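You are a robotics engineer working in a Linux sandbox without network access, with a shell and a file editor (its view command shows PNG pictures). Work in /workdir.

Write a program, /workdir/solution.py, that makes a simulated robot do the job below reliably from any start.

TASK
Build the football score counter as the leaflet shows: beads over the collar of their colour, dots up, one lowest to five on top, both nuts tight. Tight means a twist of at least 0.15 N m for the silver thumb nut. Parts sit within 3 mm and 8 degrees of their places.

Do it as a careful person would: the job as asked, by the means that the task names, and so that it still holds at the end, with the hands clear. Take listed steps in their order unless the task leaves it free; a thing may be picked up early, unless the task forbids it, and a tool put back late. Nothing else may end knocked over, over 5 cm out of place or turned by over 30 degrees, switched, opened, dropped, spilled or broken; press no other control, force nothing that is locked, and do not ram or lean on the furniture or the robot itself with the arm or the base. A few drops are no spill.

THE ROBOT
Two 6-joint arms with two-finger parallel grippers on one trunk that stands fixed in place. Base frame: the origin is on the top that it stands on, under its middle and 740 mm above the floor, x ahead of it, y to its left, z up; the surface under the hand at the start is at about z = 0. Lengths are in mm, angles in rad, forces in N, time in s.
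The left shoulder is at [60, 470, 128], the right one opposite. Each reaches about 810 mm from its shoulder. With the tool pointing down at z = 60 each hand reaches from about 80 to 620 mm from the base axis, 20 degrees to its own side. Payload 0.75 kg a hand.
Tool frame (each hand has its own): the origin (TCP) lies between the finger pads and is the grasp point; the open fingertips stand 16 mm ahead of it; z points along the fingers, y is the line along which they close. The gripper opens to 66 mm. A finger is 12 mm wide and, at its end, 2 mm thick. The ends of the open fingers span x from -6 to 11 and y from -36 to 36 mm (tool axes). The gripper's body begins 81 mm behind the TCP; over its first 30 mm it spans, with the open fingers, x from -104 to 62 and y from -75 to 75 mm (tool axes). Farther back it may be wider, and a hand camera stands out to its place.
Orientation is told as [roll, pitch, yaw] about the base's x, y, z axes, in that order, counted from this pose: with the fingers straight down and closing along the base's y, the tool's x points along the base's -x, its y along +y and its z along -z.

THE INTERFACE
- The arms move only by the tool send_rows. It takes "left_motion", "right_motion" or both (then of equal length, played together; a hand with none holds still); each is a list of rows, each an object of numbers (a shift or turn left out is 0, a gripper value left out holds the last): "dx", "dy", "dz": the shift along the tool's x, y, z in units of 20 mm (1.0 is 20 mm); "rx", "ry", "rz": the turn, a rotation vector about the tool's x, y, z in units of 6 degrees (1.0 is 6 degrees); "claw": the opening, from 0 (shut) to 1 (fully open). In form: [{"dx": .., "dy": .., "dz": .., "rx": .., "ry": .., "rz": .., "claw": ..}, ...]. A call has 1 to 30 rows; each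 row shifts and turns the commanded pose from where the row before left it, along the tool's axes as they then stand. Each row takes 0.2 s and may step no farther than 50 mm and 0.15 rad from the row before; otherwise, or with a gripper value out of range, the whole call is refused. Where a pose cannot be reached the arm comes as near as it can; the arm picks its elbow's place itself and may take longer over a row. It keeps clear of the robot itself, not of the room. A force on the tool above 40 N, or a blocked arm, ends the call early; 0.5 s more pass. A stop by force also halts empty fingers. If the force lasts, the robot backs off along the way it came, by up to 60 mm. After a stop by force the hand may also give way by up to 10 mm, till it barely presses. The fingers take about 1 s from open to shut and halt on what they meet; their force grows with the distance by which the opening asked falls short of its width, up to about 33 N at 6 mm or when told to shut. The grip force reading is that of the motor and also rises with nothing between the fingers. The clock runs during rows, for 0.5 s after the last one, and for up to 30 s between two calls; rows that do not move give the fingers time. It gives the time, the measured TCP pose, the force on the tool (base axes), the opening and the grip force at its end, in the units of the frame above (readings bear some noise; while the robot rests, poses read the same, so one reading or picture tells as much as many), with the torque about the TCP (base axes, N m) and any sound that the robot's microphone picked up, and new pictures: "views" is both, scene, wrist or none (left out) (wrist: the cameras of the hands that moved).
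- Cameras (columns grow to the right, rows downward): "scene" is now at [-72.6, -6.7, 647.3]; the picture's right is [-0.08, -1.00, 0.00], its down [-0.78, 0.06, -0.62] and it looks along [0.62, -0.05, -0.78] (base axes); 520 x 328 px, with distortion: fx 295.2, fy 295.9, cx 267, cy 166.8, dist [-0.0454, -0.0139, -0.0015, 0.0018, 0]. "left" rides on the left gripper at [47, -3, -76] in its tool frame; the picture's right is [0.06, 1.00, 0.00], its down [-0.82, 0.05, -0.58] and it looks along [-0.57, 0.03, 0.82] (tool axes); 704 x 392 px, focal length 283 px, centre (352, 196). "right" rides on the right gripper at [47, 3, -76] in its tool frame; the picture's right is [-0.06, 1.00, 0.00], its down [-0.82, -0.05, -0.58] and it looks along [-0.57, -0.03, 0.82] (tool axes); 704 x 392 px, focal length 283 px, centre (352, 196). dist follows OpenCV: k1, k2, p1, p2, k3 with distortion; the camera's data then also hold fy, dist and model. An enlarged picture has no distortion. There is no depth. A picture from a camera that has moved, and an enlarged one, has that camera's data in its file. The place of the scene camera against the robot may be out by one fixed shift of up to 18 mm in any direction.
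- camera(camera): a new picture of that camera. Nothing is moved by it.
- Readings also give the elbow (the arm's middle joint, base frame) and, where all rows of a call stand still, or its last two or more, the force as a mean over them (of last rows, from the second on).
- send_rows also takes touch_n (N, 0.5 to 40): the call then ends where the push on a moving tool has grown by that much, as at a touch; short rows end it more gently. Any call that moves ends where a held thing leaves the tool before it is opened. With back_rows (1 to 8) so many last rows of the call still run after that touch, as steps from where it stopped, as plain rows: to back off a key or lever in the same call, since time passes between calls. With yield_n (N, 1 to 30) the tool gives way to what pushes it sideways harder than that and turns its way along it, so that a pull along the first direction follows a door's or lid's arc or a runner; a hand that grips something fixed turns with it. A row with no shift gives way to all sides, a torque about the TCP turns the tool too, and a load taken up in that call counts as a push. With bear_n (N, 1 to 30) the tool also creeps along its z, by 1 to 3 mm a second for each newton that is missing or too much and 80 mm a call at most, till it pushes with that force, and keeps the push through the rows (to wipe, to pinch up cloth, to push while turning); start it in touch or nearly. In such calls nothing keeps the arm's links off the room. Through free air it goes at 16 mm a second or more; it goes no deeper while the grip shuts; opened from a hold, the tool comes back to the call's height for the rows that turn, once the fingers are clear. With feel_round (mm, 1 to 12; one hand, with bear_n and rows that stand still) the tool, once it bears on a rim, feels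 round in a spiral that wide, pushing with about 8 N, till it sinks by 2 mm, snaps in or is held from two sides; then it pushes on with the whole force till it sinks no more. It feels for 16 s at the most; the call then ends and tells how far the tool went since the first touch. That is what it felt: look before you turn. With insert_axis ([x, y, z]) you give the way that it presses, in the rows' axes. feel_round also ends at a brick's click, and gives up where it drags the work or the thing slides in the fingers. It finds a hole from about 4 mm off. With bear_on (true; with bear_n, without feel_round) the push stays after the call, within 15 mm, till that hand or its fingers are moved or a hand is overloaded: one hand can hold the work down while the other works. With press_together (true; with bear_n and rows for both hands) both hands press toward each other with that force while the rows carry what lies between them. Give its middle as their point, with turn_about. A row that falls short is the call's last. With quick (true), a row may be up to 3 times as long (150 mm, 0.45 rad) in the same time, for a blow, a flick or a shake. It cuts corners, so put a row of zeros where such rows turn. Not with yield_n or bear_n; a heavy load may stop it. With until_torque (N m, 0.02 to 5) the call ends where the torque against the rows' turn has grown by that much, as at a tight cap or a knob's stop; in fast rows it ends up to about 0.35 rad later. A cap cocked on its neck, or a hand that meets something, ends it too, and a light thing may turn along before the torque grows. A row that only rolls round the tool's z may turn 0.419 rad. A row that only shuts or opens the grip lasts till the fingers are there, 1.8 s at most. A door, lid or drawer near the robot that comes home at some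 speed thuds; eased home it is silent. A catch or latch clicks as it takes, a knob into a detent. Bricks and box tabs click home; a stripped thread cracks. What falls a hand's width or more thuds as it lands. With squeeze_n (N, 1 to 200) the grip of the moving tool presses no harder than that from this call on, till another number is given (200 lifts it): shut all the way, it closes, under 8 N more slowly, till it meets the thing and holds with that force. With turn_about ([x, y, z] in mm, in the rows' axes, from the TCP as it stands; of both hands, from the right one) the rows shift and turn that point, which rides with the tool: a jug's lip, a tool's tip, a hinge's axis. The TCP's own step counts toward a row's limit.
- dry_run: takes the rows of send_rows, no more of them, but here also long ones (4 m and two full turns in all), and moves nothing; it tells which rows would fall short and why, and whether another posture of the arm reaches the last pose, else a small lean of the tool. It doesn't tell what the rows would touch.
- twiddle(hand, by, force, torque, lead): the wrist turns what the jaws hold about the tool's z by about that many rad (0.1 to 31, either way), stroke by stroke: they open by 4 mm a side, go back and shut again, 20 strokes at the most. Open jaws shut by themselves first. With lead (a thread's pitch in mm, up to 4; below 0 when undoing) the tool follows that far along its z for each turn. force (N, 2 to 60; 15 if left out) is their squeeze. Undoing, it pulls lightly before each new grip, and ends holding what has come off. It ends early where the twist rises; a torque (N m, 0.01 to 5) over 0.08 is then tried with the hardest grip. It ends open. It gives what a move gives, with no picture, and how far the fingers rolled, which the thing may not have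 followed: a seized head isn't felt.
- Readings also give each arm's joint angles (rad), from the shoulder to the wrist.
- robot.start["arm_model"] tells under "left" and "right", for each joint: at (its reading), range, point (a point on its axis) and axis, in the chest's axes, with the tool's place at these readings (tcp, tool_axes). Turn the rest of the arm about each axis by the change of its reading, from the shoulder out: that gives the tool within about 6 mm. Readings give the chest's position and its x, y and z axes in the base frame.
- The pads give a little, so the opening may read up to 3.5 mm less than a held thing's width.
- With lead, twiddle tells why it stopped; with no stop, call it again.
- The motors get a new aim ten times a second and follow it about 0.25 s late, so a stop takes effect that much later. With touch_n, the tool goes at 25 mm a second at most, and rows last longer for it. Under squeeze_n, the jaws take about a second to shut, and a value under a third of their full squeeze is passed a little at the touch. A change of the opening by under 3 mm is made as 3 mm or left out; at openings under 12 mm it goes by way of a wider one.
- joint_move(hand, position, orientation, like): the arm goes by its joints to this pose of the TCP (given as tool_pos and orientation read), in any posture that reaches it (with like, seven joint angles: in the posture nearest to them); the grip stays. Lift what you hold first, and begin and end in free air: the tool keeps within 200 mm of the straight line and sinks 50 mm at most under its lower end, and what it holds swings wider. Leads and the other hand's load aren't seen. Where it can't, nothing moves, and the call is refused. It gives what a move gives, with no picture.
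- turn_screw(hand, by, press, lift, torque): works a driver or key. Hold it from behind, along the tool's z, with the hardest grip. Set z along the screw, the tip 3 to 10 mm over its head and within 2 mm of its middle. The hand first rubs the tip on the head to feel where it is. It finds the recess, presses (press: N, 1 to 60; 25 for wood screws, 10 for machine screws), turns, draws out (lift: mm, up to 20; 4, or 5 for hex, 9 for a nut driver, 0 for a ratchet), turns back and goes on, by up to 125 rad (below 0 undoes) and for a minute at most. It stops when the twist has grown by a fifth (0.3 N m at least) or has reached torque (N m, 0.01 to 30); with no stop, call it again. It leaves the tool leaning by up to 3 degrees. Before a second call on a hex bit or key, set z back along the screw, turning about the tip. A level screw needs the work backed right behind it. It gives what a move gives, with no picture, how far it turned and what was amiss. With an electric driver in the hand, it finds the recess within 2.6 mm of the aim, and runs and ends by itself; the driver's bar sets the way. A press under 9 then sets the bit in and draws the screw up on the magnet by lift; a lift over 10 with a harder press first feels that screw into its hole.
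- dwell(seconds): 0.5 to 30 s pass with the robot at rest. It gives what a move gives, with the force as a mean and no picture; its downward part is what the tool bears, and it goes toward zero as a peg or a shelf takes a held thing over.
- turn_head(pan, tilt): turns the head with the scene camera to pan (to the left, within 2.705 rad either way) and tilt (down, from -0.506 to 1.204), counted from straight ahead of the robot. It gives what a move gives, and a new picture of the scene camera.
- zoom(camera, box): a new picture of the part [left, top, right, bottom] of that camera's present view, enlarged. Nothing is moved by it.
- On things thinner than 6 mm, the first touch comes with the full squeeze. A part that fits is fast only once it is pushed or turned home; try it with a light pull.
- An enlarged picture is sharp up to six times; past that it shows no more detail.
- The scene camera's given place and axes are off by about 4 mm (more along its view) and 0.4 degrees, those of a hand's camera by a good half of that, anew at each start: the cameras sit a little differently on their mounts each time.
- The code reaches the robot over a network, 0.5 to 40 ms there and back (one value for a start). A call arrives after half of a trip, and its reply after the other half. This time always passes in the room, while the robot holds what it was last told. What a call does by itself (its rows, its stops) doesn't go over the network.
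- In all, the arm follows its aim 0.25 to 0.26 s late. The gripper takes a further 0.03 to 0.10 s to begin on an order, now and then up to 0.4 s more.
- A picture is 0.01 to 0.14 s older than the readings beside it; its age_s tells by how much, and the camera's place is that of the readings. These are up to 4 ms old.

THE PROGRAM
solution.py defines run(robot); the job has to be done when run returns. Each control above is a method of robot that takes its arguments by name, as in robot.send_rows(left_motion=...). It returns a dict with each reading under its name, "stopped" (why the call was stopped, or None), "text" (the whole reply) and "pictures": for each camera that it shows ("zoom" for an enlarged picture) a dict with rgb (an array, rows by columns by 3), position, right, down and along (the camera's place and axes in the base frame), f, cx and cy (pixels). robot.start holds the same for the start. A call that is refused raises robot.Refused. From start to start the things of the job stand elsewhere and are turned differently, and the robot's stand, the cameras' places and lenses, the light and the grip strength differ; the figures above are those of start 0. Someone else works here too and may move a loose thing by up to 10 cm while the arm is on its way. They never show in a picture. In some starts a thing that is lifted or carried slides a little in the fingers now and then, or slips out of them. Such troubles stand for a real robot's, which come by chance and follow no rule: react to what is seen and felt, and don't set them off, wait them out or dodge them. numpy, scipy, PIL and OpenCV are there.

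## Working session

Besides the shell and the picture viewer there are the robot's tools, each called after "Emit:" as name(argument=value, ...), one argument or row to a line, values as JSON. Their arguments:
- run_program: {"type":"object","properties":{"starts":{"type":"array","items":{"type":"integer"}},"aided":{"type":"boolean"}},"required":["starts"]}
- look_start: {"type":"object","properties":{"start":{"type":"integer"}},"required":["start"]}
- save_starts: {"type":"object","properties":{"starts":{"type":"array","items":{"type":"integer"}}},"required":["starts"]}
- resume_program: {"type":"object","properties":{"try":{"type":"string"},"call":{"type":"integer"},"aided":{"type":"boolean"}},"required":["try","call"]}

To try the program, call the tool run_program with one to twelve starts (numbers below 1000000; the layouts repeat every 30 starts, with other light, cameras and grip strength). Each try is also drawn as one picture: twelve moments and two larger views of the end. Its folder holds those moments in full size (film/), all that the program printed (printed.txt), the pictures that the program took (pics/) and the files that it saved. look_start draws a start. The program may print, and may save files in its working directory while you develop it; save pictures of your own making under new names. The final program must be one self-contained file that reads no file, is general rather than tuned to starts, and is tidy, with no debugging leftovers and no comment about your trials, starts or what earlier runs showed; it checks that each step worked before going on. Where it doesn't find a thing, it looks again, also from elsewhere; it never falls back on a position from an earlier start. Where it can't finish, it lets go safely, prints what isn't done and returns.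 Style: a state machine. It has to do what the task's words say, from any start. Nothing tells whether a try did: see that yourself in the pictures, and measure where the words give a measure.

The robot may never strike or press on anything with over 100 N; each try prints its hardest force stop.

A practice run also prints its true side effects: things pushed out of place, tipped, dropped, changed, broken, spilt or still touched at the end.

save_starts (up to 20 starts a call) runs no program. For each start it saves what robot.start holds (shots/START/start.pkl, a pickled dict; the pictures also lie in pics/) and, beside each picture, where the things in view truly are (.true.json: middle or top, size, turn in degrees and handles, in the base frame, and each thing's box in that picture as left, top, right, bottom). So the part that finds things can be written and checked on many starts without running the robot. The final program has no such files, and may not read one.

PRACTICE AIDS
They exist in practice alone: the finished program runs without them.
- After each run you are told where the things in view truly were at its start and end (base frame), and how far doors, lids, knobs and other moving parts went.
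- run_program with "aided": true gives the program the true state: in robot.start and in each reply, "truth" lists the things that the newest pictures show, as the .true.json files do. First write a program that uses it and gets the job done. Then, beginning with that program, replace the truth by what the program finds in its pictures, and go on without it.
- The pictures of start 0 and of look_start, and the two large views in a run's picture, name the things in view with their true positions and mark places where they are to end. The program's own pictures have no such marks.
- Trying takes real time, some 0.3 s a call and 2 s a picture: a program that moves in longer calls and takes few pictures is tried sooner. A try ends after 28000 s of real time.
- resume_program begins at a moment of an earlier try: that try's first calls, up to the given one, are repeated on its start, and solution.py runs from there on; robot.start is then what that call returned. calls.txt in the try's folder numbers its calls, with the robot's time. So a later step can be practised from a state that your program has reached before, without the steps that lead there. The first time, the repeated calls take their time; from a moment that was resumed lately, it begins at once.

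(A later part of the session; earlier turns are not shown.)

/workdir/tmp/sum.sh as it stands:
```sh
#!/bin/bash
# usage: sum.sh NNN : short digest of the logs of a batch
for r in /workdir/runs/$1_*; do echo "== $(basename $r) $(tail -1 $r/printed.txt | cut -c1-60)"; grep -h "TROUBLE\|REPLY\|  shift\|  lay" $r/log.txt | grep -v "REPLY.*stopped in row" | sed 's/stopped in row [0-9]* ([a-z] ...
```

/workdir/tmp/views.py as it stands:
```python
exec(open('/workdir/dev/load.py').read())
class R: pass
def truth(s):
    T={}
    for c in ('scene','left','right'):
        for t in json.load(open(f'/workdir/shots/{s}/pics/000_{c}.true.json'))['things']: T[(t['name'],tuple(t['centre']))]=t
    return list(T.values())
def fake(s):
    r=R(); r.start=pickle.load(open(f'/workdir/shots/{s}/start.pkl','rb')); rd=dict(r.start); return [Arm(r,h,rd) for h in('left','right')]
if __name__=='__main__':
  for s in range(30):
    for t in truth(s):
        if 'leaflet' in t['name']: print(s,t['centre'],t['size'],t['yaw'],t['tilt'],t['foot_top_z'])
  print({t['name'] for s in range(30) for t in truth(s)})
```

Emit:
run_program(
  starts=[134,135,136,137,142,144,145,146,147,148,149,160],
)

```text
start 134: the program ran to its end; ended at 857 s after 657 calls; force stops 0; side effects: none; picture: runs/031_start134/film.png
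truly, at the start (base frame, mm): score counter foot middle [289.0, 76.0, 94.0], turned -34.0 degrees; red number one bead middle [222.0, 243.0, 17.0], turned -172.0 degrees; red number two bead middle [196.0, 388.0, 17.0], turned 14.0 degrees; red number three bead middle [406.0, 350.0, 9.0], turned 51.0 degrees; red number four bead middle [321.0, 357.0, 17.0], turned -62.0 degrees; red number five bead middle [194.0, 303.0, 17.0], turned -90.0 degrees; blue number one bead middle [302.0, -76.0, 17.0], turned -14.0 degrees; blue number two bead middle [360.0, -204.0, 17.0], turned -44.0 degrees; blue number three bead middle [198.0, -140.0, 17.0], turned -37.0 degrees; blue number four bead middle [235.0, -248.0, 17.0], turned -33.0 degrees; blue number five bead middle [380.0, -112.0, 17.0], turned -37.0 degrees; counter end bar middle [420.0, 168.0, 7.0], turned 98.0 degrees; silver thumb nut middle [298.0, 295.0, 18.0], turned 113.0 degrees; silver thumb nut middle [215.0, -194.0, 18.0], turned 56.0 degrees; blue bead board middle [293.0, -140.0, 4.0], turned -84.0 degrees; red bead board middle [280.0, 280.0, 8.0], turned -90.0 degrees
truly, at the end (base frame, mm): score counter foot middle [282.0, 75.0, 94.0], turned -41.0 degrees; red number one bead middle [258.0, 95.0, 34.0], turned -164.0 degrees; red number two bead middle [258.0, 95.0, 52.0], turned -26.0 degrees; red number three bead middle [258.0, 96.0, 70.0], turned 8.0 degrees; red number four bead middle [258.0, 95.0, 88.0], turned -71.0 degrees; red number five bead middle [257.0, 96.0, 106.0], turned -107.0 degrees; blue number one bead middle [306.0, 54.0, 34.0], turned -11.0 degrees; blue number two bead middle [306.0, 53.0, 52.0], turned -101.0 degrees; blue number three bead middle [306.0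, 53.0, 70.0], turned -70.0 degrees; blue number four bead middle [306.0, 54.0, 88.0], turned -55.0 degrees; blue number five bead middle [305.0, 54.0, 106.0], turned 28.0 degrees; counter end bar middle [282.0, 75.0, 172.0], turned 139.0 degrees; silver thumb nut middle [258.0, 96.0, 188.0], turned -162.0 degrees; silver thumb nut middle [306.0, 54.0, 188.0], turned 102.0 degrees; table football ball middle [300.0, -384.0, 22.0], turned 110.0 degrees; small ball dish middle [300.0, -384.0, 10.0], turned -70.0 degrees
The score counter is built and both nuts are tight.

start 135: the program ran to its end; ended at 908 s after 709 calls; force stops 0; side effects: none; picture: runs/031_start135/film.png
truly, at the start (base frame, mm): score counter foot middle [337.0, 11.0, 94.0], turned -84.0 degrees; red number one bead middle [309.0, 182.0, 17.0], turned -73.0 degrees; red number two bead middle [274.0, 249.0, 17.0], turned -27.0 degrees; red number three bead middle [370.0, 168.0, 17.0], turned 96.0 degrees; red number four bead middle [384.0, 235.0, 17.0], turned 68.0 degrees; red number five bead middle [315.0, 352.0, 13.0], turned 88.0 degrees; blue number one bead middle [429.0, -75.0, 14.0], turned 48.0 degrees; blue number two bead middle [407.0, -199.0, 17.0], turned 160.0 degrees; blue number three bead middle [283.0, -98.0, 17.0], turned 132.0 degrees; blue number four bead middle [237.0, -264.0, 17.0], turned 56.0 degrees; blue number five bead middle [342.0, -140.0, 17.0], turned -94.0 degrees; counter end bar middle [470.0, 271.0, 7.0], turned 82.0 degrees; silver thumb nut middle [380.0, 319.0, 18.0], turned -74.0 degrees; silver thumb nut middle [368.0, -266.0, 18.0], turned 77.0 degrees; red bead board middle [327.0, 230.0, 8.0], turned -91.0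 degrees; blue bead board middle [330.0, -190.0, 4.0], turned -90.0 degrees
truly, at the end (base frame, mm): score counter foot middle [318.0, -5.0, 94.0], turned -114.0 degrees; red number one bead middle [331.0, 24.0, 34.0], turned -87.0 degrees; red number two bead middle [331.0, 24.0, 52.0], turned -57.0 degrees; red number three bead middle [331.0, 24.0, 70.0], turned 97.0 degrees; red number four bead middle [331.0, 25.0, 88.0], turned 157.0 degrees; red number five bead middle [331.0, 24.0, 106.0], turned -96.0 degrees; blue number one bead middle [305.0, -34.0, 34.0], turned 120.0 degrees; blue number two bead middle [305.0, -34.0, 52.0], turned -168.0 degrees; blue number three bead middle [305.0, -34.0, 70.0], turned 80.0 degrees; blue number four bead middle [305.0, -34.0, 88.0], turned 71.0 degrees; blue number five bead middle [305.0, -34.0, 106.0], turned -93.0 degrees; counter end bar middle [318.0, -4.0, 172.0], turned 65.0 degrees; silver thumb nut middle [331.0, 25.0, 188.0], turned -2.0 degrees; silver thumb nut middle [305.0, -34.0, 188.0], turned -153.0 degrees; red-striped towel middle [396.0, 471.0, 20.0], its own corners [[491.0, 548.0, 2.0], [424.0, 463.0, 1.0], [333.0, 393.0, 1.0], [349.0, 580.0, 1.0]], 24% lying open; table football ball middle [447.0, -377.0, 22.0], turned 123.0 degrees
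The score counter is built and both nuts are tight.

start 136: the program ran to its end; ended at 878 s after 667 calls; force stops 0; side effects: none; picture: runs/031_start136/film.png
truly, at the start (base frame, mm): score counter foot middle [289.0, 51.0, 94.0], turned -16.0 degrees; red number one bead middle [295.0, 184.0, 17.0], turned 9.0 degrees; red number two bead middle [227.0, 314.0, 14.0], turned 35.0 degrees; red number three bead middle [356.0, 249.0, 17.0], turned -132.0 degrees; red number four bead middle [335.0, 350.0, 17.0], turned -90.0 degrees; red number five bead middle [261.0, 238.0, 17.0], turned -109.0 degrees; blue number one bead middle [351.0, -110.0, 17.0], turned -130.0 degrees; blue number two bead middle [348.0, -52.0, 17.0], turned -116.0 degrees; blue number three bead middle [235.0, -74.0, 17.0], turned -96.0 degrees; blue number four bead middle [310.0, -172.0, 17.0], turned -138.0 degrees; blue number five bead middle [428.0, -69.0, 15.0], turned -88.0 degrees; counter end bar middle [434.0, 359.0, 14.0], turned -39.0 degrees; silver thumb nut middle [381.0, 160.0, 12.0], turned 141.0 degrees; silver thumb nut middle [247.0, -167.0, 18.0], turned -70.0 degrees; blue bead board middle [328.0, -151.0, 4.0], turned -88.0 degrees; red bead board middle [330.0, 280.0, 8.0], turned -90.0 degrees
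truly, at the end (base frame, mm): score counter foot middle [289.0, 53.0, 94.0], turned -16.0 degrees; red number one bead middle [259.0, 61.0, 34.0], turned 2.0 degrees; red number two bead middle [259.0, 61.0, 52.0], turned 92.0 degrees; red number three bead middle [258.0, 62.0, 70.0], turned -170.0 degrees; red number four bead middle [259.0, 62.0, 88.0], turned -135.0 degrees; red number five bead middle [259.0, 62.0, 106.0], turned -127.0 degrees; blue number one bead middle [321.0, 44.0, 34.0], turned -141.0 degrees; blue number two bead middle [321.0, 45.0, 52.0], turned -92.0 degrees; blue number three bead middle [321.0, 45.0, 70.0], turned -106.0 degrees; blue number four bead middle [321.0, 45.0, 88.0], turned -166.0 degrees; blue number five bead middle [320.0, 44.0, 106.0], turned 4.0 degrees; counter end bar middle [289.0, 53.0, 172.0], turned -15.0 degrees; silver thumb nut middle [320.0, 44.0, 188.0], turned 114.0 degrees; silver thumb nut middle [258.0, 61.0, 188.0], turned 3.0 degrees; red-striped towel middle [396.0, 521.0, 20.0], its own corners [[491.0, 598.0, 2.0], [424.0, 513.0, 1.0], [333.0, 443.0, 1.0], [349.0, 630.0, 1.0]], 24% lying open; table football ball middle [445.0, -365.0, 22.0], turned 65.0 degrees
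The score counter is built and both nuts are tight.

start 137: the program ran to its end; ended at 881 s after 651 calls; force stops 0; side effects: none; picture: runs/031_start137/film.png
truly, at the start (base frame, mm): score counter foot middle [277.0, 67.0, 94.0], turned -171.0 degrees; red number one bead middle [175.0, 201.0, 14.0], turned -55.0 degrees; red number two bead middle [194.0, 362.0, 17.0], turned -57.0 degrees; red number three bead middle [390.0, 164.0, 9.0], turned 111.0 degrees; red number four bead middle [482.0, 309.0, 9.0], turned -134.0 degrees; red number five bead middle [177.0, 294.0, 14.0], turned -87.0 degrees; blue number one bead middle [196.0, -209.0, 17.0], turned -106.0 degrees; blue number two bead middle [373.0, -66.0, 17.0], turned -117.0 degrees; blue number three bead middle [382.0, -154.0, 15.0], turned 30.0 degrees; blue number four bead middle [272.0, -95.0, 17.0], turned -1.0 degrees; blue number five bead middle [293.0, -21.0, 14.0], turned -45.0 degrees; counter end bar middle [312.0, 282.0, 20.0], turned -52.0 degrees; silver thumb nut middle [329.0, 191.0, 18.0], turned 171.0 degrees; silver thumb nut middle [170.0, -64.0, 12.0], turned 105.0 degrees; blue bead board middle [280.0, -140.0, 4.0], turned -90.0 degrees; score counter leaflet middle [541.0, 41.0, 133.0], turned -95.0 degrees
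truly, at the end (base frame, mm): score counter foot middle [278.0, 69.0, 94.0], turned -170.0 degrees; blue number one bead middle [247.0, 63.0, 34.0], turned -171.0 degrees; blue number two bead middle [247.0, 63.0, 52.0], turned -98.0 degrees; blue number three bead middle [247.0, 63.0, 70.0], turned 139.0 degrees; blue number four bead middle [247.0, 63.0, 88.0], turned -19.0 degrees; blue number five bead middle [247.0, 63.0, 106.0], turned -22.0 degrees; counter end bar middle [279.0, 70.0, 172.0], turned 11.0 degrees; silver thumb nut middle [310.0, 75.0, 188.0], turned -89.0 degrees; silver thumb nut middle [247.0, 64.0, 188.0], turned -148.0 degrees; red-striped towel middle [346.0, 521.0, 20.0], its own corners [[441.0, 598.0, 2.0], [374.0, 513.0, 1.0], [283.0, 443.0, 1.0], [299.0, 630.0, 1.0]], 24% lying open; table football ball middle [305.0, -310.0, 22.0], turned 94.0 degrees; small ball dish middle [305.0, -310.0, 10.0], turned -86.0 degrees; red bead board middle [280.0, 280.0, 8.0], turned -90.0 degrees; blue bead board middle [280.0, -140.0, 4.0], turned -90.0 degrees
The score counter is built and both nuts are tight.

start 142: the program ran to its end; ended at 954 s after 721 calls; force stops 0; side effects: none; picture: runs/031_start142/film.png
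truly, at the start (base frame, mm): score counter foot middle [328.0, -53.0, 94.0], turned -166.0 degrees; red number one bead middle [252.0, 127.0, 17.0], turned -135.0 degrees; red number two bead middle [290.0, 300.0, 14.0], turned 173.0 degrees; red number three bead middle [480.0, 79.0, 9.0], turned 68.0 degrees; red number four bead middle [335.0, 250.0, 17.0], turned -90.0 degrees; red number five bead middle [283.0, 211.0, 17.0], turned -8.0 degrees; blue number one bead middle [321.0, -225.0, 17.0], turned 96.0 degrees; blue number two bead middle [236.0, -333.0, 17.0], turned 87.0 degrees; blue number three bead middle [410.0, -212.0, 17.0], turned 167.0 degrees; blue number four bead middle [407.0, -269.0, 17.0], turned 106.0 degrees; blue number five bead middle [397.0, -341.0, 17.0], turned -148.0 degrees; counter end bar middle [436.0, 237.0, 14.0], turned 140.0 degrees; silver thumb nut middle [344.0, 97.0, 18.0], turned -96.0 degrees; silver thumb nut middle [323.0, -291.0, 18.0], turned 158.0 degrees; blue bead board middle [330.0, -240.0, 4.0], turned -90.0 degrees; red bead board middle [330.0, 180.0, 8.0], turned -90.0 degrees
truly, at the end (base frame, mm): score counter foot middle [337.0, -69.0, 94.0], turned 177.0 degrees; red number one bead middle [369.0, -70.0, 34.0], turned -81.0 degrees; red number two bead middle [369.0, -71.0, 52.0], turned -25.0 degrees; red number three bead middle [368.0, -71.0, 70.0], turned -62.0 degrees; red number four bead middle [368.0, -71.0, 88.0], turned -32.0 degrees; red number five bead middle [368.0, -71.0, 106.0], turned 101.0 degrees; blue number one bead middle [305.0, -68.0, 34.0], turned 92.0 degrees; blue number two bead middle [304.0, -68.0, 52.0], turned 117.0 degrees; blue number three bead middle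 [305.0, -67.0, 70.0], turned 160.0 degrees; blue number four bead middle [304.0, -68.0, 88.0], turned 116.0 degrees; blue number five bead middle [305.0, -67.0, 106.0], turned -138.0 degrees; counter end bar middle [336.0, -69.0, 172.0], turned 177.0 degrees; silver thumb nut middle [369.0, -71.0, 188.0], turned 60.0 degrees; silver thumb nut middle [305.0, -68.0, 188.0], turned -72.0 degrees; table football ball middle [368.0, -476.0, 22.0], turned 110.0 degrees; red-striped towel middle [396.0, 421.0, 20.0], its own corners [[491.0, 498.0, 2.0], [424.0, 413.0, 1.0], [333.0, 343.0, 1.0], [349.0, 530.0, 1.0]], 24% lying open
The score counter is built and both nuts are tight.

start 144: the program ran to its end; ended at 876 s after 678 calls; force stops 0; side effects: none; picture: runs/031_start144/film.png
truly, at the start (base frame, mm): score counter foot middle [327.0, -28.0, 94.0], turned 89.0 degrees; red number one bead middle [270.0, 110.0, 17.0], turned -90.0 degrees; red number two bead middle [294.0, 175.0, 17.0], turned -159.0 degrees; red number three bead middle [467.0, 80.0, 9.0], turned -169.0 degrees; red number four bead middle [462.0, 141.0, 9.0], turned 148.0 degrees; red number five bead middle [253.0, 299.0, 14.0], turned 104.0 degrees; blue number one bead middle [422.0, -164.0, 17.0], turned -145.0 degrees; blue number two bead middle [286.0, -235.0, 17.0], turned 43.0 degrees; blue number three bead middle [363.0, -144.0, 17.0], turned -141.0 degrees; blue number four bead middle [392.0, -268.0, 17.0], turned 119.0 degrees; blue number five bead middle [248.0, -320.0, 17.0], turned -1.0 degrees; counter end bar middle [374.0, 248.0, 20.0], turned -120.0 degrees; silver thumb nut middle [379.0, 98.0, 18.0], turned -179.0 degrees; silver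 thumb nut middle [243.0, -184.0, 18.0], turned 89.0 degrees; red bead board middle [330.0, 180.0, 8.0], turned -90.0 degrees; blue bead board middle [333.0, -237.0, 4.0], turned -89.0 degrees
truly, at the end (base frame, mm): score counter foot middle [292.0, -34.0, 94.0], turned 119.0 degrees; red number one bead middle [308.0, -62.0, 34.0], turned -75.0 degrees; red number two bead middle [308.0, -62.0, 52.0], turned -148.0 degrees; red number three bead middle [308.0, -61.0, 70.0], turned -165.0 degrees; red number four bead middle [308.0, -62.0, 88.0], turned 114.0 degrees; red number five bead middle [308.0, -61.0, 106.0], turned -114.0 degrees; blue number one bead middle [277.0, -6.0, 34.0], turned 164.0 degrees; blue number two bead middle [276.0, -6.0, 52.0], turned 32.0 degrees; blue number three bead middle [276.0, -6.0, 70.0], turned -109.0 degrees; blue number four bead middle [276.0, -6.0, 88.0], turned 165.0 degrees; blue number five bead middle [277.0, -6.0, 106.0], turned 44.0 degrees; counter end bar middle [292.0, -34.0, 172.0], turned 118.0 degrees; silver thumb nut middle [308.0, -62.0, 188.0], turned -8.0 degrees; silver thumb nut middle [277.0, -6.0, 188.0], turned 165.0 degrees; red-striped towel middle [396.0, 421.0, 20.0], its own corners [[491.0, 498.0, 2.0], [424.0, 413.0, 1.0], [333.0, 343.0, 1.0], [349.0, 530.0, 1.0]], 24% lying open; table football ball middle [451.0, -407.0, 22.0], turned 106.0 degrees
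The score counter is built and both nuts are tight.

start 145: the program ran to its end; ended at 950 s after 714 calls; force stops 1, the hardest at 49 N; side effects: none; picture: runs/031_start145/film.png
truly, at the start (base frame, mm): score counter foot middle [298.0, 91.0, 94.0], turned 166.0 degrees; red number one bead middle [322.0, 396.0, 15.0], turned -70.0 degrees; red number two bead middle [246.0, 384.0, 17.0], turned 25.0 degrees; red number three bead middle [433.0, 186.0, 14.0], turned 154.0 degrees; red number four bead middle [480.0, 361.0, 9.0], turned 45.0 degrees; red number five bead middle [249.0, 327.0, 17.0], turned -64.0 degrees; blue number one bead middle [414.0, -127.0, 17.0], turned -30.0 degrees; blue number two bead middle [312.0, -77.0, 17.0], turned -142.0 degrees; blue number three bead middle [245.0, -47.0, 17.0], turned 136.0 degrees; blue number four bead middle [307.0, -208.0, 17.0], turned 157.0 degrees; blue number five bead middle [249.0, -199.0, 17.0], turned 158.0 degrees; counter end bar middle [395.0, 280.0, 23.0], turned -90.0 degrees; silver thumb nut middle [328.0, 279.0, 18.0], turned -146.0 degrees; silver thumb nut middle [422.0, -180.0, 18.0], turned -110.0 degrees; red bead board middle [330.0, 280.0, 8.0], turned -90.0 degrees; blue bead board middle [330.0, -140.0, 4.0], turned -90.0 degrees
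truly, at the end (base frame, mm): score counter foot middle [301.0, 96.0, 94.0], turned 171.0 degrees; red number one bead middle [333.0, 90.0, 34.0], turned 73.0 degrees; red number two bead middle [332.0, 90.0, 52.0], turned 34.0 degrees; red number three bead middle [332.0, 90.0, 70.0], turned 34.0 degrees; red number four bead middle [332.0, 90.0, 88.0], turned -12.0 degrees; red number five bead middle [332.0, 90.0, 106.0], turned -72.0 degrees; blue number one bead middle [269.0, 100.0, 34.0], turned 26.0 degrees; blue number two bead middle [269.0, 101.0, 52.0], turned 156.0 degrees; blue number three bead middle [269.0, 100.0, 70.0], turned 132.0 degrees; blue number four bead middle [269.0, 101.0, 88.0], turned 81.0 degrees; blue number five bead middle [269.0, 101.0, 106.0], turned 117.0 degrees; counter end bar middle [301.0, 95.0, 172.0], turned -8.0 degrees; silver thumb nut middle [332.0, 91.0, 188.0], turned -46.0 degrees; silver thumb nut middle [269.0, 101.0, 188.0], turned -19.0 degrees; red-striped towel middle [396.0, 521.0, 20.0], its own corners [[491.0, 598.0, 2.0], [424.0, 513.0, 1.0], [333.0, 443.0, 1.0], [349.0, 630.0, 1.0]], 24% lying open; red bead board middle [330.0, 279.0, 8.0], turned -90.0 degrees
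The score counter is built and both nuts are tight.

start 146: the program ran to its end; ended at 885 s after 672 calls; force stops 0; side effects: none; picture: runs/031_start146/film.png
truly, at the start (base frame, mm): score counter foot middle [288.0, -22.0, 94.0], turned -96.0 degrees; red number one bead middle [175.0, 99.0, 14.0], turned 8.0 degrees; red number two bead middle [185.0, 287.0, 14.0], turned 43.0 degrees; red number three bead middle [424.0, 207.0, 9.0], turned -130.0 degrees; red number four bead middle [392.0, 66.0, 9.0], turned 50.0 degrees; red number five bead middle [222.0, 178.0, 17.0], turned -92.0 degrees; blue number one bead middle [235.0, -135.0, 17.0], turned 63.0 degrees; blue number two bead middle [272.0, -208.0, 17.0], turned 3.0 degrees; blue number three bead middle [315.0, -328.0, 17.0], turned 31.0 degrees; blue number four bead middle [234.0, -358.0, 14.0], turned -14.0 degrees; blue number five bead middle [314.0, -122.0, 14.0], turned -120.0 degrees; counter end bar middle [347.0, 173.0, 23.0], turned -92.0 degrees; silver thumb nut middle [326.0, 269.0, 18.0], turned -68.0 degrees; silver thumb nut middle [370.0, -226.0, 18.0], turned -22.0 degrees; red bead board middle [282.0, 176.0, 8.0], turned -92.0 degrees; blue bead board middle [280.0, -240.0, 4.0], turned -90.0 degrees
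truly, at the end (base frame, mm): score counter foot middle [288.0, -14.0, 94.0], turned -94.0 degrees; red number one bead middle [291.0, 18.0, 34.0], turned 54.0 degrees; red number two bead middle [290.0, 18.0, 52.0], turned 144.0 degrees; red number three bead middle [290.0, 19.0, 70.0], turned 144.0 degrees; red number four bead middle [290.0, 19.0, 88.0], turned -18.0 degrees; red number five bead middle [290.0, 18.0, 106.0], turned -121.0 degrees; blue number one bead middle [285.0, -46.0, 34.0], turned 39.0 degrees; blue number two bead middle [286.0, -46.0, 52.0], turned 5.0 degrees; blue number three bead middle [285.0, -45.0, 70.0], turned 56.0 degrees; blue number four bead middle [285.0, -45.0, 88.0], turned 146.0 degrees; blue number five bead middle [285.0, -45.0, 106.0], turned -66.0 degrees; counter end bar middle [289.0, -14.0, 172.0], turned -94.0 degrees; silver thumb nut middle [290.0, 18.0, 188.0], turned 18.0 degrees; silver thumb nut middle [286.0, -46.0, 188.0], turned 51.0 degrees; red-striped towel middle [346.0, 421.0, 20.0], its own corners [[441.0, 498.0, 2.0], [374.0, 413.0, 1.0], [283.0, 343.0, 1.0], [299.0, 530.0, 1.0]], 24% lying open; table football ball middle [445.0, -411.0, 22.0], turned 117.0 degrees
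The score counter is built and both nuts are tight.

start 147: the program ran to its end; ended at 928 s after 682 calls; force stops 0; side effects: none; picture: runs/031_start147/film.png
truly, at the start (base frame, mm): score counter foot middle [321.0, 78.0, 94.0], turned 153.0 degrees; red number one bead middle [277.0, 387.0, 17.0], turned -104.0 degrees; red number two bead middle [224.0, 393.0, 13.0], turned -173.0 degrees; red number three bead middle [391.0, 371.0, 17.0], turned 11.0 degrees; red number four bead middle [331.0, 369.0, 17.0], turned 95.0 degrees; red number five bead middle [270.0, 280.0, 17.0], turned -90.0 degrees; blue number one bead middle [427.0, -117.0, 14.0], turned 50.0 degrees; blue number two bead middle [233.0, -158.0, 17.0], turned 128.0 degrees; blue number three bead middle [381.0, -246.0, 17.0], turned -54.0 degrees; blue number four bead middle [294.0, -231.0, 17.0], turned -68.0 degrees; blue number five bead middle [357.0, -87.0, 17.0], turned -119.0 degrees; counter end bar middle [394.0, 240.0, 23.0], turned 93.0 degrees; silver thumb nut middle [466.0, 224.0, 10.0], turned 62.0 degrees; silver thumb nut middle [427.0, -61.0, 12.0], turned -78.0 degrees; blue bead board middle [325.0, -139.0, 4.0], turned -89.0 degrees; red bead board middle [330.0, 280.0, 8.0], turned -90.0 degrees
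truly, at the end (base frame, mm): score counter foot middle [319.0, 78.0, 94.0], turned 149.0 degrees; red number one bead middle [346.0, 61.0, 34.0], turned -125.0 degrees; red number two bead middle [346.0, 61.0, 52.0], turned -106.0 degrees; red number three bead middle [346.0, 61.0, 70.0], turned -39.0 degrees; red number four bead middle [346.0, 61.0, 88.0], turned 58.0 degrees; red number five bead middle [346.0, 61.0, 106.0], turned -115.0 degrees; blue number one bead middle [291.0, 94.0, 34.0], turned 74.0 degrees; blue number two bead middle [291.0, 94.0, 52.0], turned 27.0 degrees; blue number three bead middle [291.0, 94.0, 70.0], turned 164.0 degrees; blue number four bead middle [291.0, 94.0, 88.0], turned -106.0 degrees; blue number five bead middle [292.0, 95.0, 106.0], turned -153.0 degrees; counter end bar middle [318.0, 77.0, 172.0], turned 149.0 degrees; silver thumb nut middle [291.0, 94.0, 188.0], turned 170.0 degrees; silver thumb nut middle [346.0, 61.0, 188.0], turned -144.0 degrees; red-striped towel middle [396.0, 521.0, 20.0], its own corners [[491.0, 598.0, 2.0], [424.0, 513.0, 1.0], [333.0, 443.0, 1.0], [349.0, 630.0, 1.0]], 24% lying open; red bead board middle [330.0, 280.0, 8.0], turned -90.0 degrees
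The score counter is built and both nuts are tight.

start 148: the program ran to its end; ended at 932 s after 713 calls; force stops 0; side effects: none; picture: runs/031_start148/film.png
truly, at the start (base frame, mm): score counter foot middle [298.0, 41.0, 94.0], turned 8.0 degrees; red number one bead middle [304.0, 149.0, 17.0], turned -10.0 degrees; red number two bead middle [288.0, 316.0, 17.0], turned -67.0 degrees; red number three bead middle [415.0, 237.0, 17.0], turned 99.0 degrees; red number four bead middle [460.0, 127.0, 9.0], turned -53.0 degrees; red number five bead middle [227.0, 249.0, 14.0], turned 154.0 degrees; blue number one bead middle [322.0, -135.0, 17.0], turned -79.0 degrees; blue number two bead middle [328.0, -71.0, 13.0], turned 85.0 degrees; blue number three bead middle [342.0, -249.0, 17.0], turned 23.0 degrees; blue number four bead middle [434.0, -300.0, 14.0], turned -28.0 degrees; blue number five bead middle [407.0, -142.0, 17.0], turned 118.0 degrees; counter end bar middle [415.0, 321.0, 15.0], turned 180.0 degrees; silver thumb nut middle [347.0, 211.0, 18.0], turned 101.0 degrees; silver thumb nut middle [429.0, -226.0, 18.0], turned -36.0 degrees; blue bead board middle [333.0, -192.0, 4.0], turned -86.0 degrees; red bead board middle [330.0, 230.0, 8.0], turned -90.0 degrees
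truly, at the end (base frame, mm): score counter foot middle [298.0, 44.0, 94.0], turned 8.0 degrees; red number one bead middle [266.0, 40.0, 34.0], turned -9.0 degrees; red number two bead middle [267.0, 40.0, 52.0], turned -78.0 degrees; red number three bead middle [267.0, 39.0, 70.0], turned 90.0 degrees; red number four bead middle [267.0, 40.0, 88.0], turned 53.0 degrees; red number five bead middle [267.0, 40.0, 106.0], turned -103.0 degrees; counter end bar middle [298.0, 44.0, 172.0], turned 8.0 degrees; silver thumb nut middle [330.0, 48.0, 188.0], turned -169.0 degrees; silver thumb nut middle [267.0, 40.0, 188.0], turned -125.0 degrees; table football ball middle [357.0, -399.0, 22.0], turned 74.0 degrees; small ball dish middle [357.0, -399.0, 10.0], turned -106.0 degrees; red-striped towel middle [396.0, 471.0, 20.0], its own corners [[491.0, 548.0, 2.0], [424.0, 463.0, 1.0], [333.0, 393.0, 1.0], [349.0, 580.0, 1.0]], 24% lying open; red bead board middle [330.0, 230.0, 8.0], turned -90.0 degrees; blue bead board middle [333.0, -192.0, 4.0], turned -86.0 degrees
The score counter is built and both nuts are tight.

start 149: the program ran to its end; ended at 1016 s after 797 calls; force stops 0; side effects: none; picture: runs/031_start149/film.png
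truly, at the start (base frame, mm): score counter foot middle [310.0, 56.0, 94.0], turned -102.0 degrees; red number one bead middle [266.0, 161.0, 14.0], turned 6.0 degrees; red number two bead middle [220.0, 350.0, 17.0], turned -90.0 degrees; red number three bead middle [318.0, 220.0, 17.0], turned 87.0 degrees; red number four bead middle [414.0, 186.0, 9.0], turned 17.0 degrees; red number five bead middle [220.0, 280.0, 17.0], turned -90.0 degrees; blue number one bead middle [192.0, -225.0, 17.0], turned 151.0 degrees; blue number two bead middle [352.0, -76.0, 17.0], turned 26.0 degrees; blue number three bead middle [340.0, -154.0, 17.0], turned 90.0 degrees; blue number four bead middle [333.0, -248.0, 17.0], turned -169.0 degrees; blue number five bead middle [200.0, -23.0, 15.0], turned 178.0 degrees; counter end bar middle [405.0, 377.0, 12.0], turned 137.0 degrees; silver thumb nut middle [366.0, 297.0, 18.0], turned -152.0 degrees; silver thumb nut middle [197.0, -85.0, 18.0], turned 122.0 degrees; red bead board middle [280.0, 280.0, 8.0], turned -90.0 degrees; blue bead board middle [280.0, -140.0, 4.0], turned -90.0 degrees
truly, at the end (base frame, mm): score counter foot middle [304.0, 55.0, 94.0], turned -109.0 degrees; red number one bead middle [315.0, 86.0, 34.0], turned 30.0 degrees; red number two bead middle [315.0, 86.0, 52.0], turned -118.0 degrees; red number three bead middle [315.0, 86.0, 70.0], turned 2.0 degrees; red number four bead middle [315.0, 85.0, 88.0], turned 5.0 degrees; red number five bead middle [315.0, 86.0, 106.0], turned -106.0 degrees; blue number one bead middle [293.0, 25.0, 34.0], turned 122.0 degrees; blue number two bead middle [294.0, 25.0, 52.0], turned 59.0 degrees; blue number three bead middle [294.0, 26.0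, 70.0], turned 116.0 degrees; blue number four bead middle [294.0, 25.0, 88.0], turned -139.0 degrees; blue number five bead middle [294.0, 25.0, 106.0], turned -178.0 degrees; counter end bar middle [305.0, 56.0, 172.0], turned 71.0 degrees; silver thumb nut middle [315.0, 86.0, 188.0], turned 58.0 degrees; silver thumb nut middle [294.0, 25.0, 188.0], turned -59.0 degrees; table football ball middle [368.0, -364.0, 22.0], turned 84.0 degrees; red-striped towel middle [346.0, 521.0, 20.0], its own corners [[441.0, 598.0, 2.0], [374.0, 513.0, 1.0], [283.0, 443.0, 1.0], [299.0, 630.0, 1.0]], 24% lying open
The score counter is built and both nuts are tight.

start 160: the program ran to its end; ended at 893 s after 698 calls; force stops 0; side effects: none; picture: runs/031_start160/film.png
truly, at the start (base frame, mm): score counter foot middle [240.0, -34.0, 94.0], turned -166.0 degrees; red number one bead middle [125.0, 65.0, 14.0], turned -43.0 degrees; red number two bead middle [128.0, 288.0, 9.0], turned 55.0 degrees; red number three bead middle [435.0, 225.0, 9.0], turned -154.0 degrees; red number four bead middle [370.0, 178.0, 9.0], turned -32.0 degrees; red number five bead middle [153.0, 143.0, 17.0], turned -152.0 degrees; blue number one bead middle [258.0, -362.0, 13.0], turned -88.0 degrees; blue number two bead middle [263.0, -207.0, 17.0], turned 30.0 degrees; blue number three bead middle [165.0, -122.0, 14.0], turned -94.0 degrees; blue number four bead middle [170.0, -357.0, 15.0], turned 153.0 degrees; blue number five bead middle [181.0, -254.0, 17.0], turned -125.0 degrees; counter end bar middle [234.0, 231.0, 19.0], turned -8.0 degrees; silver thumb nut middle [302.0, 73.0, 18.0], turned -131.0 degrees; silver thumb nut middle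 [287.0, -144.0, 18.0], turned 161.0 degrees; table football ball middle [346.0, -402.0, 22.0], turned 112.0 degrees; small ball dish middle [346.0, -402.0, 10.0], turned -68.0 degrees
truly, at the end (base frame, mm): score counter foot middle [243.0, -39.0, 94.0], turned -171.0 degrees; red number one bead middle [275.0, -33.0, 34.0], turned 11.0 degrees; red number two bead middle [275.0, -34.0, 52.0], turned 50.0 degrees; red number three bead middle [274.0, -34.0, 70.0], turned 177.0 degrees; red number four bead middle [274.0, -34.0, 88.0], turned -81.0 degrees; red number five bead middle [274.0, -33.0, 106.0], turned -120.0 degrees; blue number one bead middle [211.0, -45.0, 34.0], turned 106.0 degrees; blue number two bead middle [211.0, -44.0, 52.0], turned 43.0 degrees; blue number three bead middle [212.0, -44.0, 70.0], turned -81.0 degrees; blue number four bead middle [211.0, -44.0, 88.0], turned -6.0 degrees; blue number five bead middle [211.0, -43.0, 106.0], turned -140.0 degrees; counter end bar middle [243.0, -39.0, 172.0], turned 9.0 degrees; silver thumb nut middle [211.0, -44.0, 188.0], turned -2.0 degrees; silver thumb nut middle [274.0, -34.0, 188.0], turned -89.0 degrees; red-striped towel middle [296.0, 421.0, 20.0], its own corners [[391.0, 498.0, 2.0], [324.0, 413.0, 1.0], [233.0, 343.0, 1.0], [249.0, 530.0, 1.0]], 24% lying open; table football ball middle [346.0, -402.0, 22.0], turned 112.0 degrees
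The score counter is built and both nuts are tight.
```

```bash
cd /workdir && cp -r src tmp/src_031 && bash tmp/sum.sh 031; grep -h "REPLY.*stopped in row" runs/031_*/log.txt | cut -c1-200
```

```text
== 031_start134 The score counter is built and both nuts are tight.
TROUBLE 543 RUN_DOWN a thumb nut the nut is not on its rod
TROUBLE 548 RECOVER a thumb nut the left hand was stopped: it fell short
 lay a thumb nut [246 220 28] tilt 0 tool 48 20
== 031_start135 The score counter is built and both nuts are tight.
 shift [-27 -7] [-17 -7 -0] right blue [335 -22 97] lean 40 4
TROUBLE 360 THREAD the red bead 4 the red bead 4 does not go down
 lay a thumb nut [ 305 -224 29] tilt 0 tool 0 19
== 031_start136 The score counter is built and both nuts are tight.
 lay a thumb nut [288 256 30] tilt 3 tool 40 21
 lay a thumb nut [317 220 29] tilt 0 tool 24 19
== 031_start137 The score counter is built and both nuts are tight.
 lay a thumb nut [268 222 31] tilt 3 tool 56 23
== 031_start142 The score counter is built and both nuts are tight.
 shift [ -5 -21] [ -6 -14 -0] left red [365 -42 97] lean 40 4
TROUBLE 275 THREAD the red bead 3 the red bead 3 does not go down
 lay the end bar [166 -8 18] tilt 0 tool 24 23
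 lay a thumb nut [ 369 -181 30] tilt 0 tool 24 21
== 031_start144 The score counter is built and both nuts are tight.
 shift [-41 -19] [-26 -16 0] left blue [326 2 97] lean 40 5
 lay a thumb nut [ 349 -229 28] tilt 0 tool 48 19
== 031_start145 The score counter is built and both nuts are tight.
TROUBLE 81 PICK the red bead 1 the red bead 1 is not in the fingers as it should be
 lay a thumb nut [212 4 23] tilt 0 tool 24 26
 lay a thumb nut [278 263 26 ] tilt 0 tool 0 18
== 031_start146 The score counter is built and both nuts are tight.
 shift [-13 9] [-8 9 0] left red [293 8 97] lean 40 5
TROUBLE 127 THREAD the red bead 1 the red bead 1 does not go down
== 031_start147 The score counter is built and both nuts are tight.
 lay the blue bead 1 [ 373 -162 28] tilt 3 tool 40 18
 lay a thumb nut [228 15 19] tilt 0 tool 48 25
== 031_start148 The score counter is built and both nuts are tight.
TROUBLE 495 THREAD the end bar the end bar does not go down
 lay a thumb nut [235 -44 22] tilt 0 tool 0 35
== 031_start149 The score counter is built and both nuts are tight.
TROUBLE 134 THREAD the blue bead 1 the blue bead 1 does not go down
TROUBLE 505 AIM a thumb nut the left hand was stopped: the held thing left the tool
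 lay a thumb nut [269 227 28] tilt 94 tool 56 148
 lay a thumb nut [227 216 27] tilt 16 tool 56 35
 lay a thumb nut [273 280 29] tilt 0 tool 0 19
 lay a thumb nut [231 268 30] tilt 4 tool 8 22
== 031_start160 The score counter is built and both nuts are tight.
 lay the end bar [219 73 29] tilt 0 tool 0 34
TROUBLE 684 PICK a thumb nut the right arm finds no free way
TROUBLE 690 PICK a thumb nut the right arm finds no free way
 lay a thumb nut [ 279 -276 35] tilt 3 tool 8 21
REPLY 78.10 left stopped in row 1 (left hand): the force on the tool passed its limit at 49 N (the readings are from after the stop); the commanded pose is now the measured one None
REPLY 504.90 left stopped in row 5 (left hand): the held thing left the tool; the commanded pose is now the measured one None
```

```bash
cd /workdir && for s in 135 142 146 148 149; do echo == $s; grep -B9 -A1 "TROUBLE.*does not go down" runs/031_start$s/log.txt | cut -c1-170; done
```

```text
== 135
347 AIM
  close the red bead 4 by [ 0.51 -1.56 -1.47] tilt 2.89 turned 2.59 q 0.70
  hold [-0.81 -0.   10.36] axis [  2.29  -0.32 -57.25] open 30.90 force 24.10
  foot by [-0.11  0.62 -0.27] -0.24 [ 0.81  0.73  0.94  0.96 50.   48.   39.   57.  ]
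  fit red cost 7.31 lowest 90.37 [-1.03  0.67  0.64 -0.    1.88  0.03]
  over [-0.04  1.01]
355 THREAD
  down 173.00 [-0.01  0.71  1.66] [12.6, -20.2, 6.4]
  down 150.40 [ 0.09  0.23 11.24] [-4.8, 9.1, 1.3]
TROUBLE 360 THREAD the red bead 4 the red bead 4 does not go down
360 RECOVER
== 142
259 AIM
  close the red bead 3 by [-0.31 -0.1  -0.1 ] tilt 0.46 turned 0.19 q 0.80
  hold [ 5.17 -0.06 13.64] axis [-34.49  -0.42 -45.75] open 30.40 force 25.80
  foot by [0.35 0.32 0.16] 0.05 [  0.79   0.39   0.     0.   100.    11.     0.     0.  ]
  fit red cost 0.69 lowest 61.00 [-0.96  0.5   1.05 -0.26  1.    0.44]
  over [ 0.98 -0.57]
269 THREAD
  down 173.00 [ 0.5   0.78 -0.71] [9.6, -15.2, 2.8]
  down 150.40 [ 0.98 -1.48 11.65] [3.2, -5.3, 18.6]
TROUBLE 275 THREAD the red bead 3 the red bead 3 does not go down
275 RECOVER
== 146
111 AIM
  close the red bead 1 by [ 0.25  1.02 -2.3 ] tilt 2.90 turned 3.20 q 0.48
  hold [ 3.03 -0.17  9.2 ] axis [-31.73   2.12 -47.66] open 30.00 force 33.30
  foot by [-0.92 -0.17 -0.83] 0.01 [ 0.78  0.66  0.61  0.93 50.   50.   14.    6.  ]
  fit red cost 7.40 lowest 53.93 [-0.94  0.22  1.48 -0.5   1.09  1.08]
  over [0.71 0.41]
121 THREAD
  down 173.00 [ 0.2  -0.03 -1.14] [-1.3, 1.3, 2.7]
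  down 150.40 [ 0.28  0.19 14.54] [-0.5, 12.6, 26.3]
TROUBLE 127 THREAD the red bead 1 the red bead 1 does not go down
127 RECOVER
== 148
  close the end bar by [-0.5   0.17  0.23] tilt 0.66 turned 0.68 q 0.64
  hold [-0.16 -0.64 10.86] axis [  0.12  -0.65 -57.29] open 35.00 force 33.00
  foot by [ 1.15 -0.73  0.02] -0.19 [ 0.69  0.62  0.92  0.   50.   45.    7.    0.  ]
  fit red cost 1.85 lowest 164.40 [-1.05  0.49  0.94 -0.01  1.7  -1.18]
  over [-0.42  1.18]
  settle 2 True [ 0.28  0.21 -0.1 ]
491 THREAD
  down 176.00 [-0.02  0.76 -0.34] [10.7, -18.1, 5.1]
  down 163.40 [-0.2   0.68  5.7 ] [2.2, -4.4, 15.5]
TROUBLE 495 THREAD the end bar the end bar does not go down
495 RECOVER
== 149
121 AIM
  close the blue bead 1 by [-0.04 -0.41 -0.15] tilt 0.06 turned 0.27 q 0.73
  hold [ 1.98 -0.13 10.98] axis [-42.41  -0.35 -38.52] open 30.70 force 24.00
  foot by [ 0.6   2.38 -0.96] -0.11 [ 0.65  0.7   0.    0.   68.   44.    0.    0.  ]
  fit blue cost 1.58 lowest 25.00 [ 0.98  0.22  1.59  0.62  0.67 -0.88]
  over [-0.08 -0.24]
129 THREAD
  down 173.00 [ 0.22 -0.57  2.14] [0.8, 1.6, 4.5]
  down 150.40 [ 0.52  1.19 11.78] [-4.6, -7.1, 14.2]
TROUBLE 134 THREAD the blue bead 1 the blue bead 1 does not go down
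134 RECOVER
```

```bash
cd /workdir && grep -B12 -A22 "TROUBLE 81" runs/031_start145/log.txt | cut -c1-170; echo; grep -B22 -A22 "TROUBLE 543" runs/031_start134/log.txt | cut -c1-170
```

```text
  scene foot [ 0.14 -0.06 -0.  ] [-0.05  0.15 -0.46] [0.78 0.66 0.86 0.95]
  at [292.91  90.3 ] 166.72 over -45.46
66 FIND_PART
  seen red 2 [245.16 388.06  10.04] tilt 1.01 q 0.78
  seen red 1 [321.74 399.22   8.69] tilt 28.77 q 0.85
66 CHOOSE_GRASP
  plan the red bead 1 [317.78 395.21  15.06] tilt 28.77 left cost 11.87 hold [0. 0. 9.] [-42.58   0.   -38.34]
66 PICK
  close the red bead 1 by [-2.1   1.17  0.57] tilt 29.35 turned 0.61 q 0.86
  close the red bead 1 by [0.34 0.74 0.02] tilt 29.10 turned 0.26 q 0.81
  miss [-0.82  1.31 -3.63] [-1.12  1.33 -3.41]
REPLY 78.10 left stopped in row 1 (left hand): the force on the tool passed its limit at 49 N (the readings are from after the stop); the commanded pose is now the measur
TROUBLE 81 PICK the red bead 1 the red bead 1 is not in the fingers as it should be
81 RECOVER
85 SURVEY
  scene foot [ 0.15 -0.06 -0.  ] [-0.05  0.13 -0.47] [0.77 0.65 0.86 0.95]
  at [292.91  90.3 ] 166.72 over -45.46
  rim red 1 50 0.00
88 FIND_PART
  seen red 2 [245.23 387.34  10.96] tilt 0.96 q 0.78
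  seen red 1 [323.01 399.19   8.6 ] tilt 29.22 q 0.85
88 CHOOSE_GRASP
  plan the red bead 1 [318.8  394.95  15.33] tilt 29.22 left cost 13.06 hold [-0.  0.  9.] [-23.3   -0.   -52.34]
88 PICK
  close the red bead 1 by [-1.07  0.6   0.1 ] tilt 29.76 turned 0.58 q 0.87
  close the red bead 1 by [0.3  0.54 0.39] tilt 29.78 turned 0.02 q 0.83
  miss [-0.53  0.08 -1.56] [-0.29  1.08  0.02]
  close the red bead 1 by [ 0.18  0.19 -0.49] tilt 29.50 turned 0.34 q 0.78
  hold [-1.12 -0.37  8.93] axis [-23.01   0.41 -52.47] open 30.70 force 33.00
103 AIM
  close the red bead 1 by [-0.04  0.13 -0.46] tilt 0.38 turned 0.38 q 0.79
  hold [-0.85 -0.46  9.31] axis [-22.66   0.44 -52.62] open 30.70 force 33.40
  foot by [-0.28 -0.88 -0.63] -0.14 [  0.73   0.49   0.87   0.   100.    49.    14.     0.  ]
  fit red cost 9.46 lowest 71.29 [-0.81  0.23  1.41 -0.37  1.33  1.17]
  over [0.79 0.85]

  hold [-0.84  0.25 12.86] axis [  0.13   0.22 -57.3 ] open 26.40 force 33.40
484 AIM
  close a thumb nut by [ 0.01  0.27 -0.08] tilt 0.65 turned 0.58 q 0.69
  hold [-1.09  0.37 12.94] axis [  0.13   0.22 -57.3 ] open 26.40 force 33.10
  foot by [-0.44  0.18 -0.03] -0.01 [ 0.73  0.    0.    0.   84.    0.    0.    0.  ]
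  fit red cost 17.36 lowest 178.40 [-1.1   0.22  1.34 -0.    1.58 -2.18]
  over [-0.15 -0.18]
  settle 0 True [0.15 0.2  0.04]
493 START_NUT
  set [-0.09 -0.68 -2.37] [2.6, -4.6, 12.1]
  turned [ 0.67 -0.73 -3.26] [2.6, -3.4, 5.0]
501 RUN_DOWN
  close a thumb nut by [-0.53  0.54  0.06] tilt 0.35 turned 0.48 q 0.72
  settle 1 True [ 0.1  -0.24 -0.97]
  nut z 193.30 miss [-1.24  0.85 -0.92] [-0.67 -1.22 -0.38] open 26.80 J6 -2.58
  stroke to 2.59 None [-0.04, 0.1, 0.05]
522 RUN_DOWN
  close a thumb nut by [-1.7   0.58 -0.72] tilt 0.35 turned 0.35 q 0.74
  nut z 192.58 miss [ 0.7  -0.55 -1.27] [-0.47 -1.14 -1.54] open 26.80 J6 -2.60
  stroke to 2.59 None [0.02, -0.01, 0.04]
538 RUN_DOWN
  close a thumb nut by [-3.97 -2.92  5.  ] tilt 10.67 turned 10.67 q 0.23
TROUBLE 543 RUN_DOWN a thumb nut the nut is not on its rod
543 RECOVER
TROUBLE 548 RECOVER a thumb nut the left hand was stopped: it fell short
548 RECOVER
549 SURVEY
  scene foot [-4.08 -1.56  0.81] [-0.   -0.16 -6.51] [0.79 0.58 0.91 0.92]
  at [274.16  74.61] -40.11 over -34.41
  seat a thumb nut height 4.21 aside 0.34 tilt 0.75 q 0.73
  seat a thumb nut height -2.48 aside 9.22 tilt 5.89 q 0.14
555 REACH_NUT
  close a thumb nut by [-0.34 -0.79 -1.  ] tilt 0.29 turned 0.29 q 0.72
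561 RUN_DOWN
  close a thumb nut by [-0.17 -0.09  0.28] tilt 0.23 turned 0.27 q 0.72
  nut z 191.77 miss [-0.6  -0.12  1.38] [-0.4  -0.1   1.35] open 27.20 J6 -2.60
  stroke to 2.59 None [0.06, -0.01, 0.07]
574 RUN_DOWN
  close a thumb nut by [-0.03  0.11 -0.78] tilt 0.38 turned 0.38 q 0.72
  nut z 190.99 miss [-0.34  0.4   0.68] [-0.34  0.51  0.47] open 27.20 J6 -2.60
  stroke to 2.59 None [0.17, -0.04, 0.03]
588 RUN_DOWN
  close a thumb nut by [-0.64  0.03 -0.87] tilt 0.33 turned 0.33 q 0.73
  nut z 190.12 miss [-1.07  0.14 -0.47] [-0.47  0.25 -0.6 ] open 27.20 J6 -2.60
  stroke to 2.59 None [0.17, 0.06, 0.08]
```

```bash
cd /workdir && cat tmp/t1.py | head -40; cat tmp/lint.py | head -50; grep -h "  shift\|  dragged" -A3 runs/031_start1{35,42,44,46}/log.txt | cut -c1-160
```

```text
exec(open('/workdir/tmp/views.py').read().split("if __name__")[0])
import time
def log(*a,**k): pass
def room_of(s):
    room=Room(fake(s)); room.clutter=[]
    for a in room.arms:
        q=a.linkage.posture(pose(TOOL_DOWN,[280,430*np.sign(a.linkage.shoulder[1]),250])); a.readings[a.name+'_tool_pos']=a.linkage.tool(q)[:3,3]; a.readings[a.name+'_orientation']=[0,0,0]
    for t in truth(s):
        n=t['name']; c=np.array(t['centre']); W=pose(spin(2,t.get('yaw',0)*RAD),c)
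        if 'foot' in n and 'ball' not in n: room.foot=standing(c[0],c[1],t['yaw']*RAD)
        elif 'leaflet' in n: room.leaflet=[Block(W@pose(spin(0,-27*RAD),[0,-96+67+18,-10]),[210,20,155])]
        elif 'board' in n: room.boards.append(Block(pose(W[:3,:3],[c[0],c[1],4]),[110,95,4]) if t['size'][0]>t['size'][1] else Block(pose(W[:3,:3],[c[0],c[1],4]),[95,110,4]))
        else: room.clutter.append(Block(pose(W[:3,:3],[c[0],c[1],21]),np.r_[np.array(t.get('size',[200,200]))[:2]/2+3,21]))
    return room
if __name__=='__main__':
  for s in range(30):
    room=room_of(s); o=overreach(room,room.foot); t0=time.time(); cf=can_finish(room); t1=time.time()
    if o>0 or not cf:
        p=best_shift(room)
        print(s,'over %.0f'%o,cf,len(room.boards),'foot',room.foot[:2,3],round(yaw_of(room.foot)/RAD),'t %.1f %.1f'%(t1-t0,time.time()-t1),p and (p.by[:2],gap(room.foot,dragged(room.foot,p.colour,p.by))[[0,1,5]],p.arm.name,p.colour,round(p.tool[2,3]),round(angle(p.tool[:3,2],-UP)/RAD),round(p.cost,1)))
import ast,symtable,builtins,sys,re,collections
src=open('/workdir/solution.py').read(); top=symtable.symtable(src,'s','exec')
G={s.get_name() for s in top.get_symbols() if s.is_assigned() or s.is_imported() or s.is_namespace()}
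used=set()
def walk(t,path):
    for s in t.get_symbols():
        n=s.get_name()
        if s.is_referenced() and (s.is_global() or t is top):
            used.add(n)
            if n not in G and not hasattr(builtins,n): print('UNDEFINED',path,n)
    if t.get_type()=='function':
        def refd(t,n): return any((n in c.get_identifiers() and c.lookup(n).is_free() and (c.lookup(n).is_referenced() or refd(c,n))) for c in t.get_children())
        for s in t.get_symbols():
            n=s.get_name()
            if s.is_local() and not s.is_referenced() and not refd(t,n) and n not in('_','self') and not n.startswith('.'): print('unused local',path,n)
    for c in t.get_children(): walk(c,path+'.'+c.get_name())
walk(top,'')
print('unused globals',G-used-{'run'})
tree=ast.parse(src); attrs=collections.Counter(n.attr for n in ast.walk(tree) if isinstance(n,ast.Attribute) and isinstance(n.ctx,ast.Load))
stored={n.attr for n in ast.walk(tree) if isinstance(n,ast.Attribute) and isinstance(n.ctx,ast.Store)}
meths={f.name for c in ast.walk(tree) if isinstance(c,ast.ClassDef) for f in c.body if isinstance(f,ast.FunctionDef)}
print('unused attrs/methods',{m for m in meths|stored if m not in attrs and not m.startswith('__')})
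print('long lines',sum(len(l)>120 for l in src.split('\n') if '# DEV' not in l),max(len(l) for l in src.split('\n') if '# DEV' not in l))
  shift [-27.05  -7.25] [-17.82  -7.59  -0.29] right blue [335.68 -22.84  97.93] lean 40.00 4.94
  foot by [-0.51  0.97 -0.2  -0.   -0.    0.  ] (0.7075839695162887, 271)
  dragged [-27.53 -10.28   1.58] [-11.6, -19.9, 3.3]
95 SURVEY
  scene foot [ 2.96 -3.5  -0.59] [-0.17 -0.69 -3.53] [0.85 0.84 0.95 0.96]
  at [316.28  -2.82] -104.09 over 0.69
--
  shift [ -5.69 -21.25] [ -6.7  -14.32  -0.22] left red [365.66 -42.85  97.93] lean 40.00 4.54
  foot by [ 0.29  0.69  1.04 -0.   -0.    0.01] (0.7508667202474664, 224)
  dragged [  5.9  -16.52  -0.2 ] [10.7, -8.1, -6.7]
91 SURVEY
  scene foot [-0.4   1.02  0.28] [-0.23  0.02  0.62] [0.78 0.77 0.83 0.95]
  at [339.9  -62.07] -175.93 over 1.26
--
  shift [-41.69 -19.44] [-26.75 -16.12   0.48] left blue [326.85   2.77  97.93] lean 40.00 5.10
  foot by [-0.48 -0.31  0.21  0.   -0.    0.  ] (0.7288063874841038, 326)
  dragged [-46.72 -19.99   2.16] [-7.2, 7.9, 4.4]
89 SURVEY
  scene foot [ 1.59 10.91 -0.22] [ 0.03 -0.05 -4.89] [0.81 0.73 0.92 0.96]
  at [296.68 -35.69] 114.72 over 0.37
--
  shift [-13.11   9.18] [-8.48  9.06  0.14] left red [293.23   8.04  97.93] lean 40.00 5.19
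  foot by [-0.47 -0.33  0.44 -0.   -0.   -0.  ] (0.7181911951493511, 282)
  dragged [-10.66  12.54   0.54] [-4.8, 12.3, 0.7]
89 SURVEY
  scene foot [2.03 1.15 0.13] [-0.12 -0.4   1.95] [0.78 0.88 0.87 0.94]
  at [284.4  -11.81] -87.01 over -12.03
```

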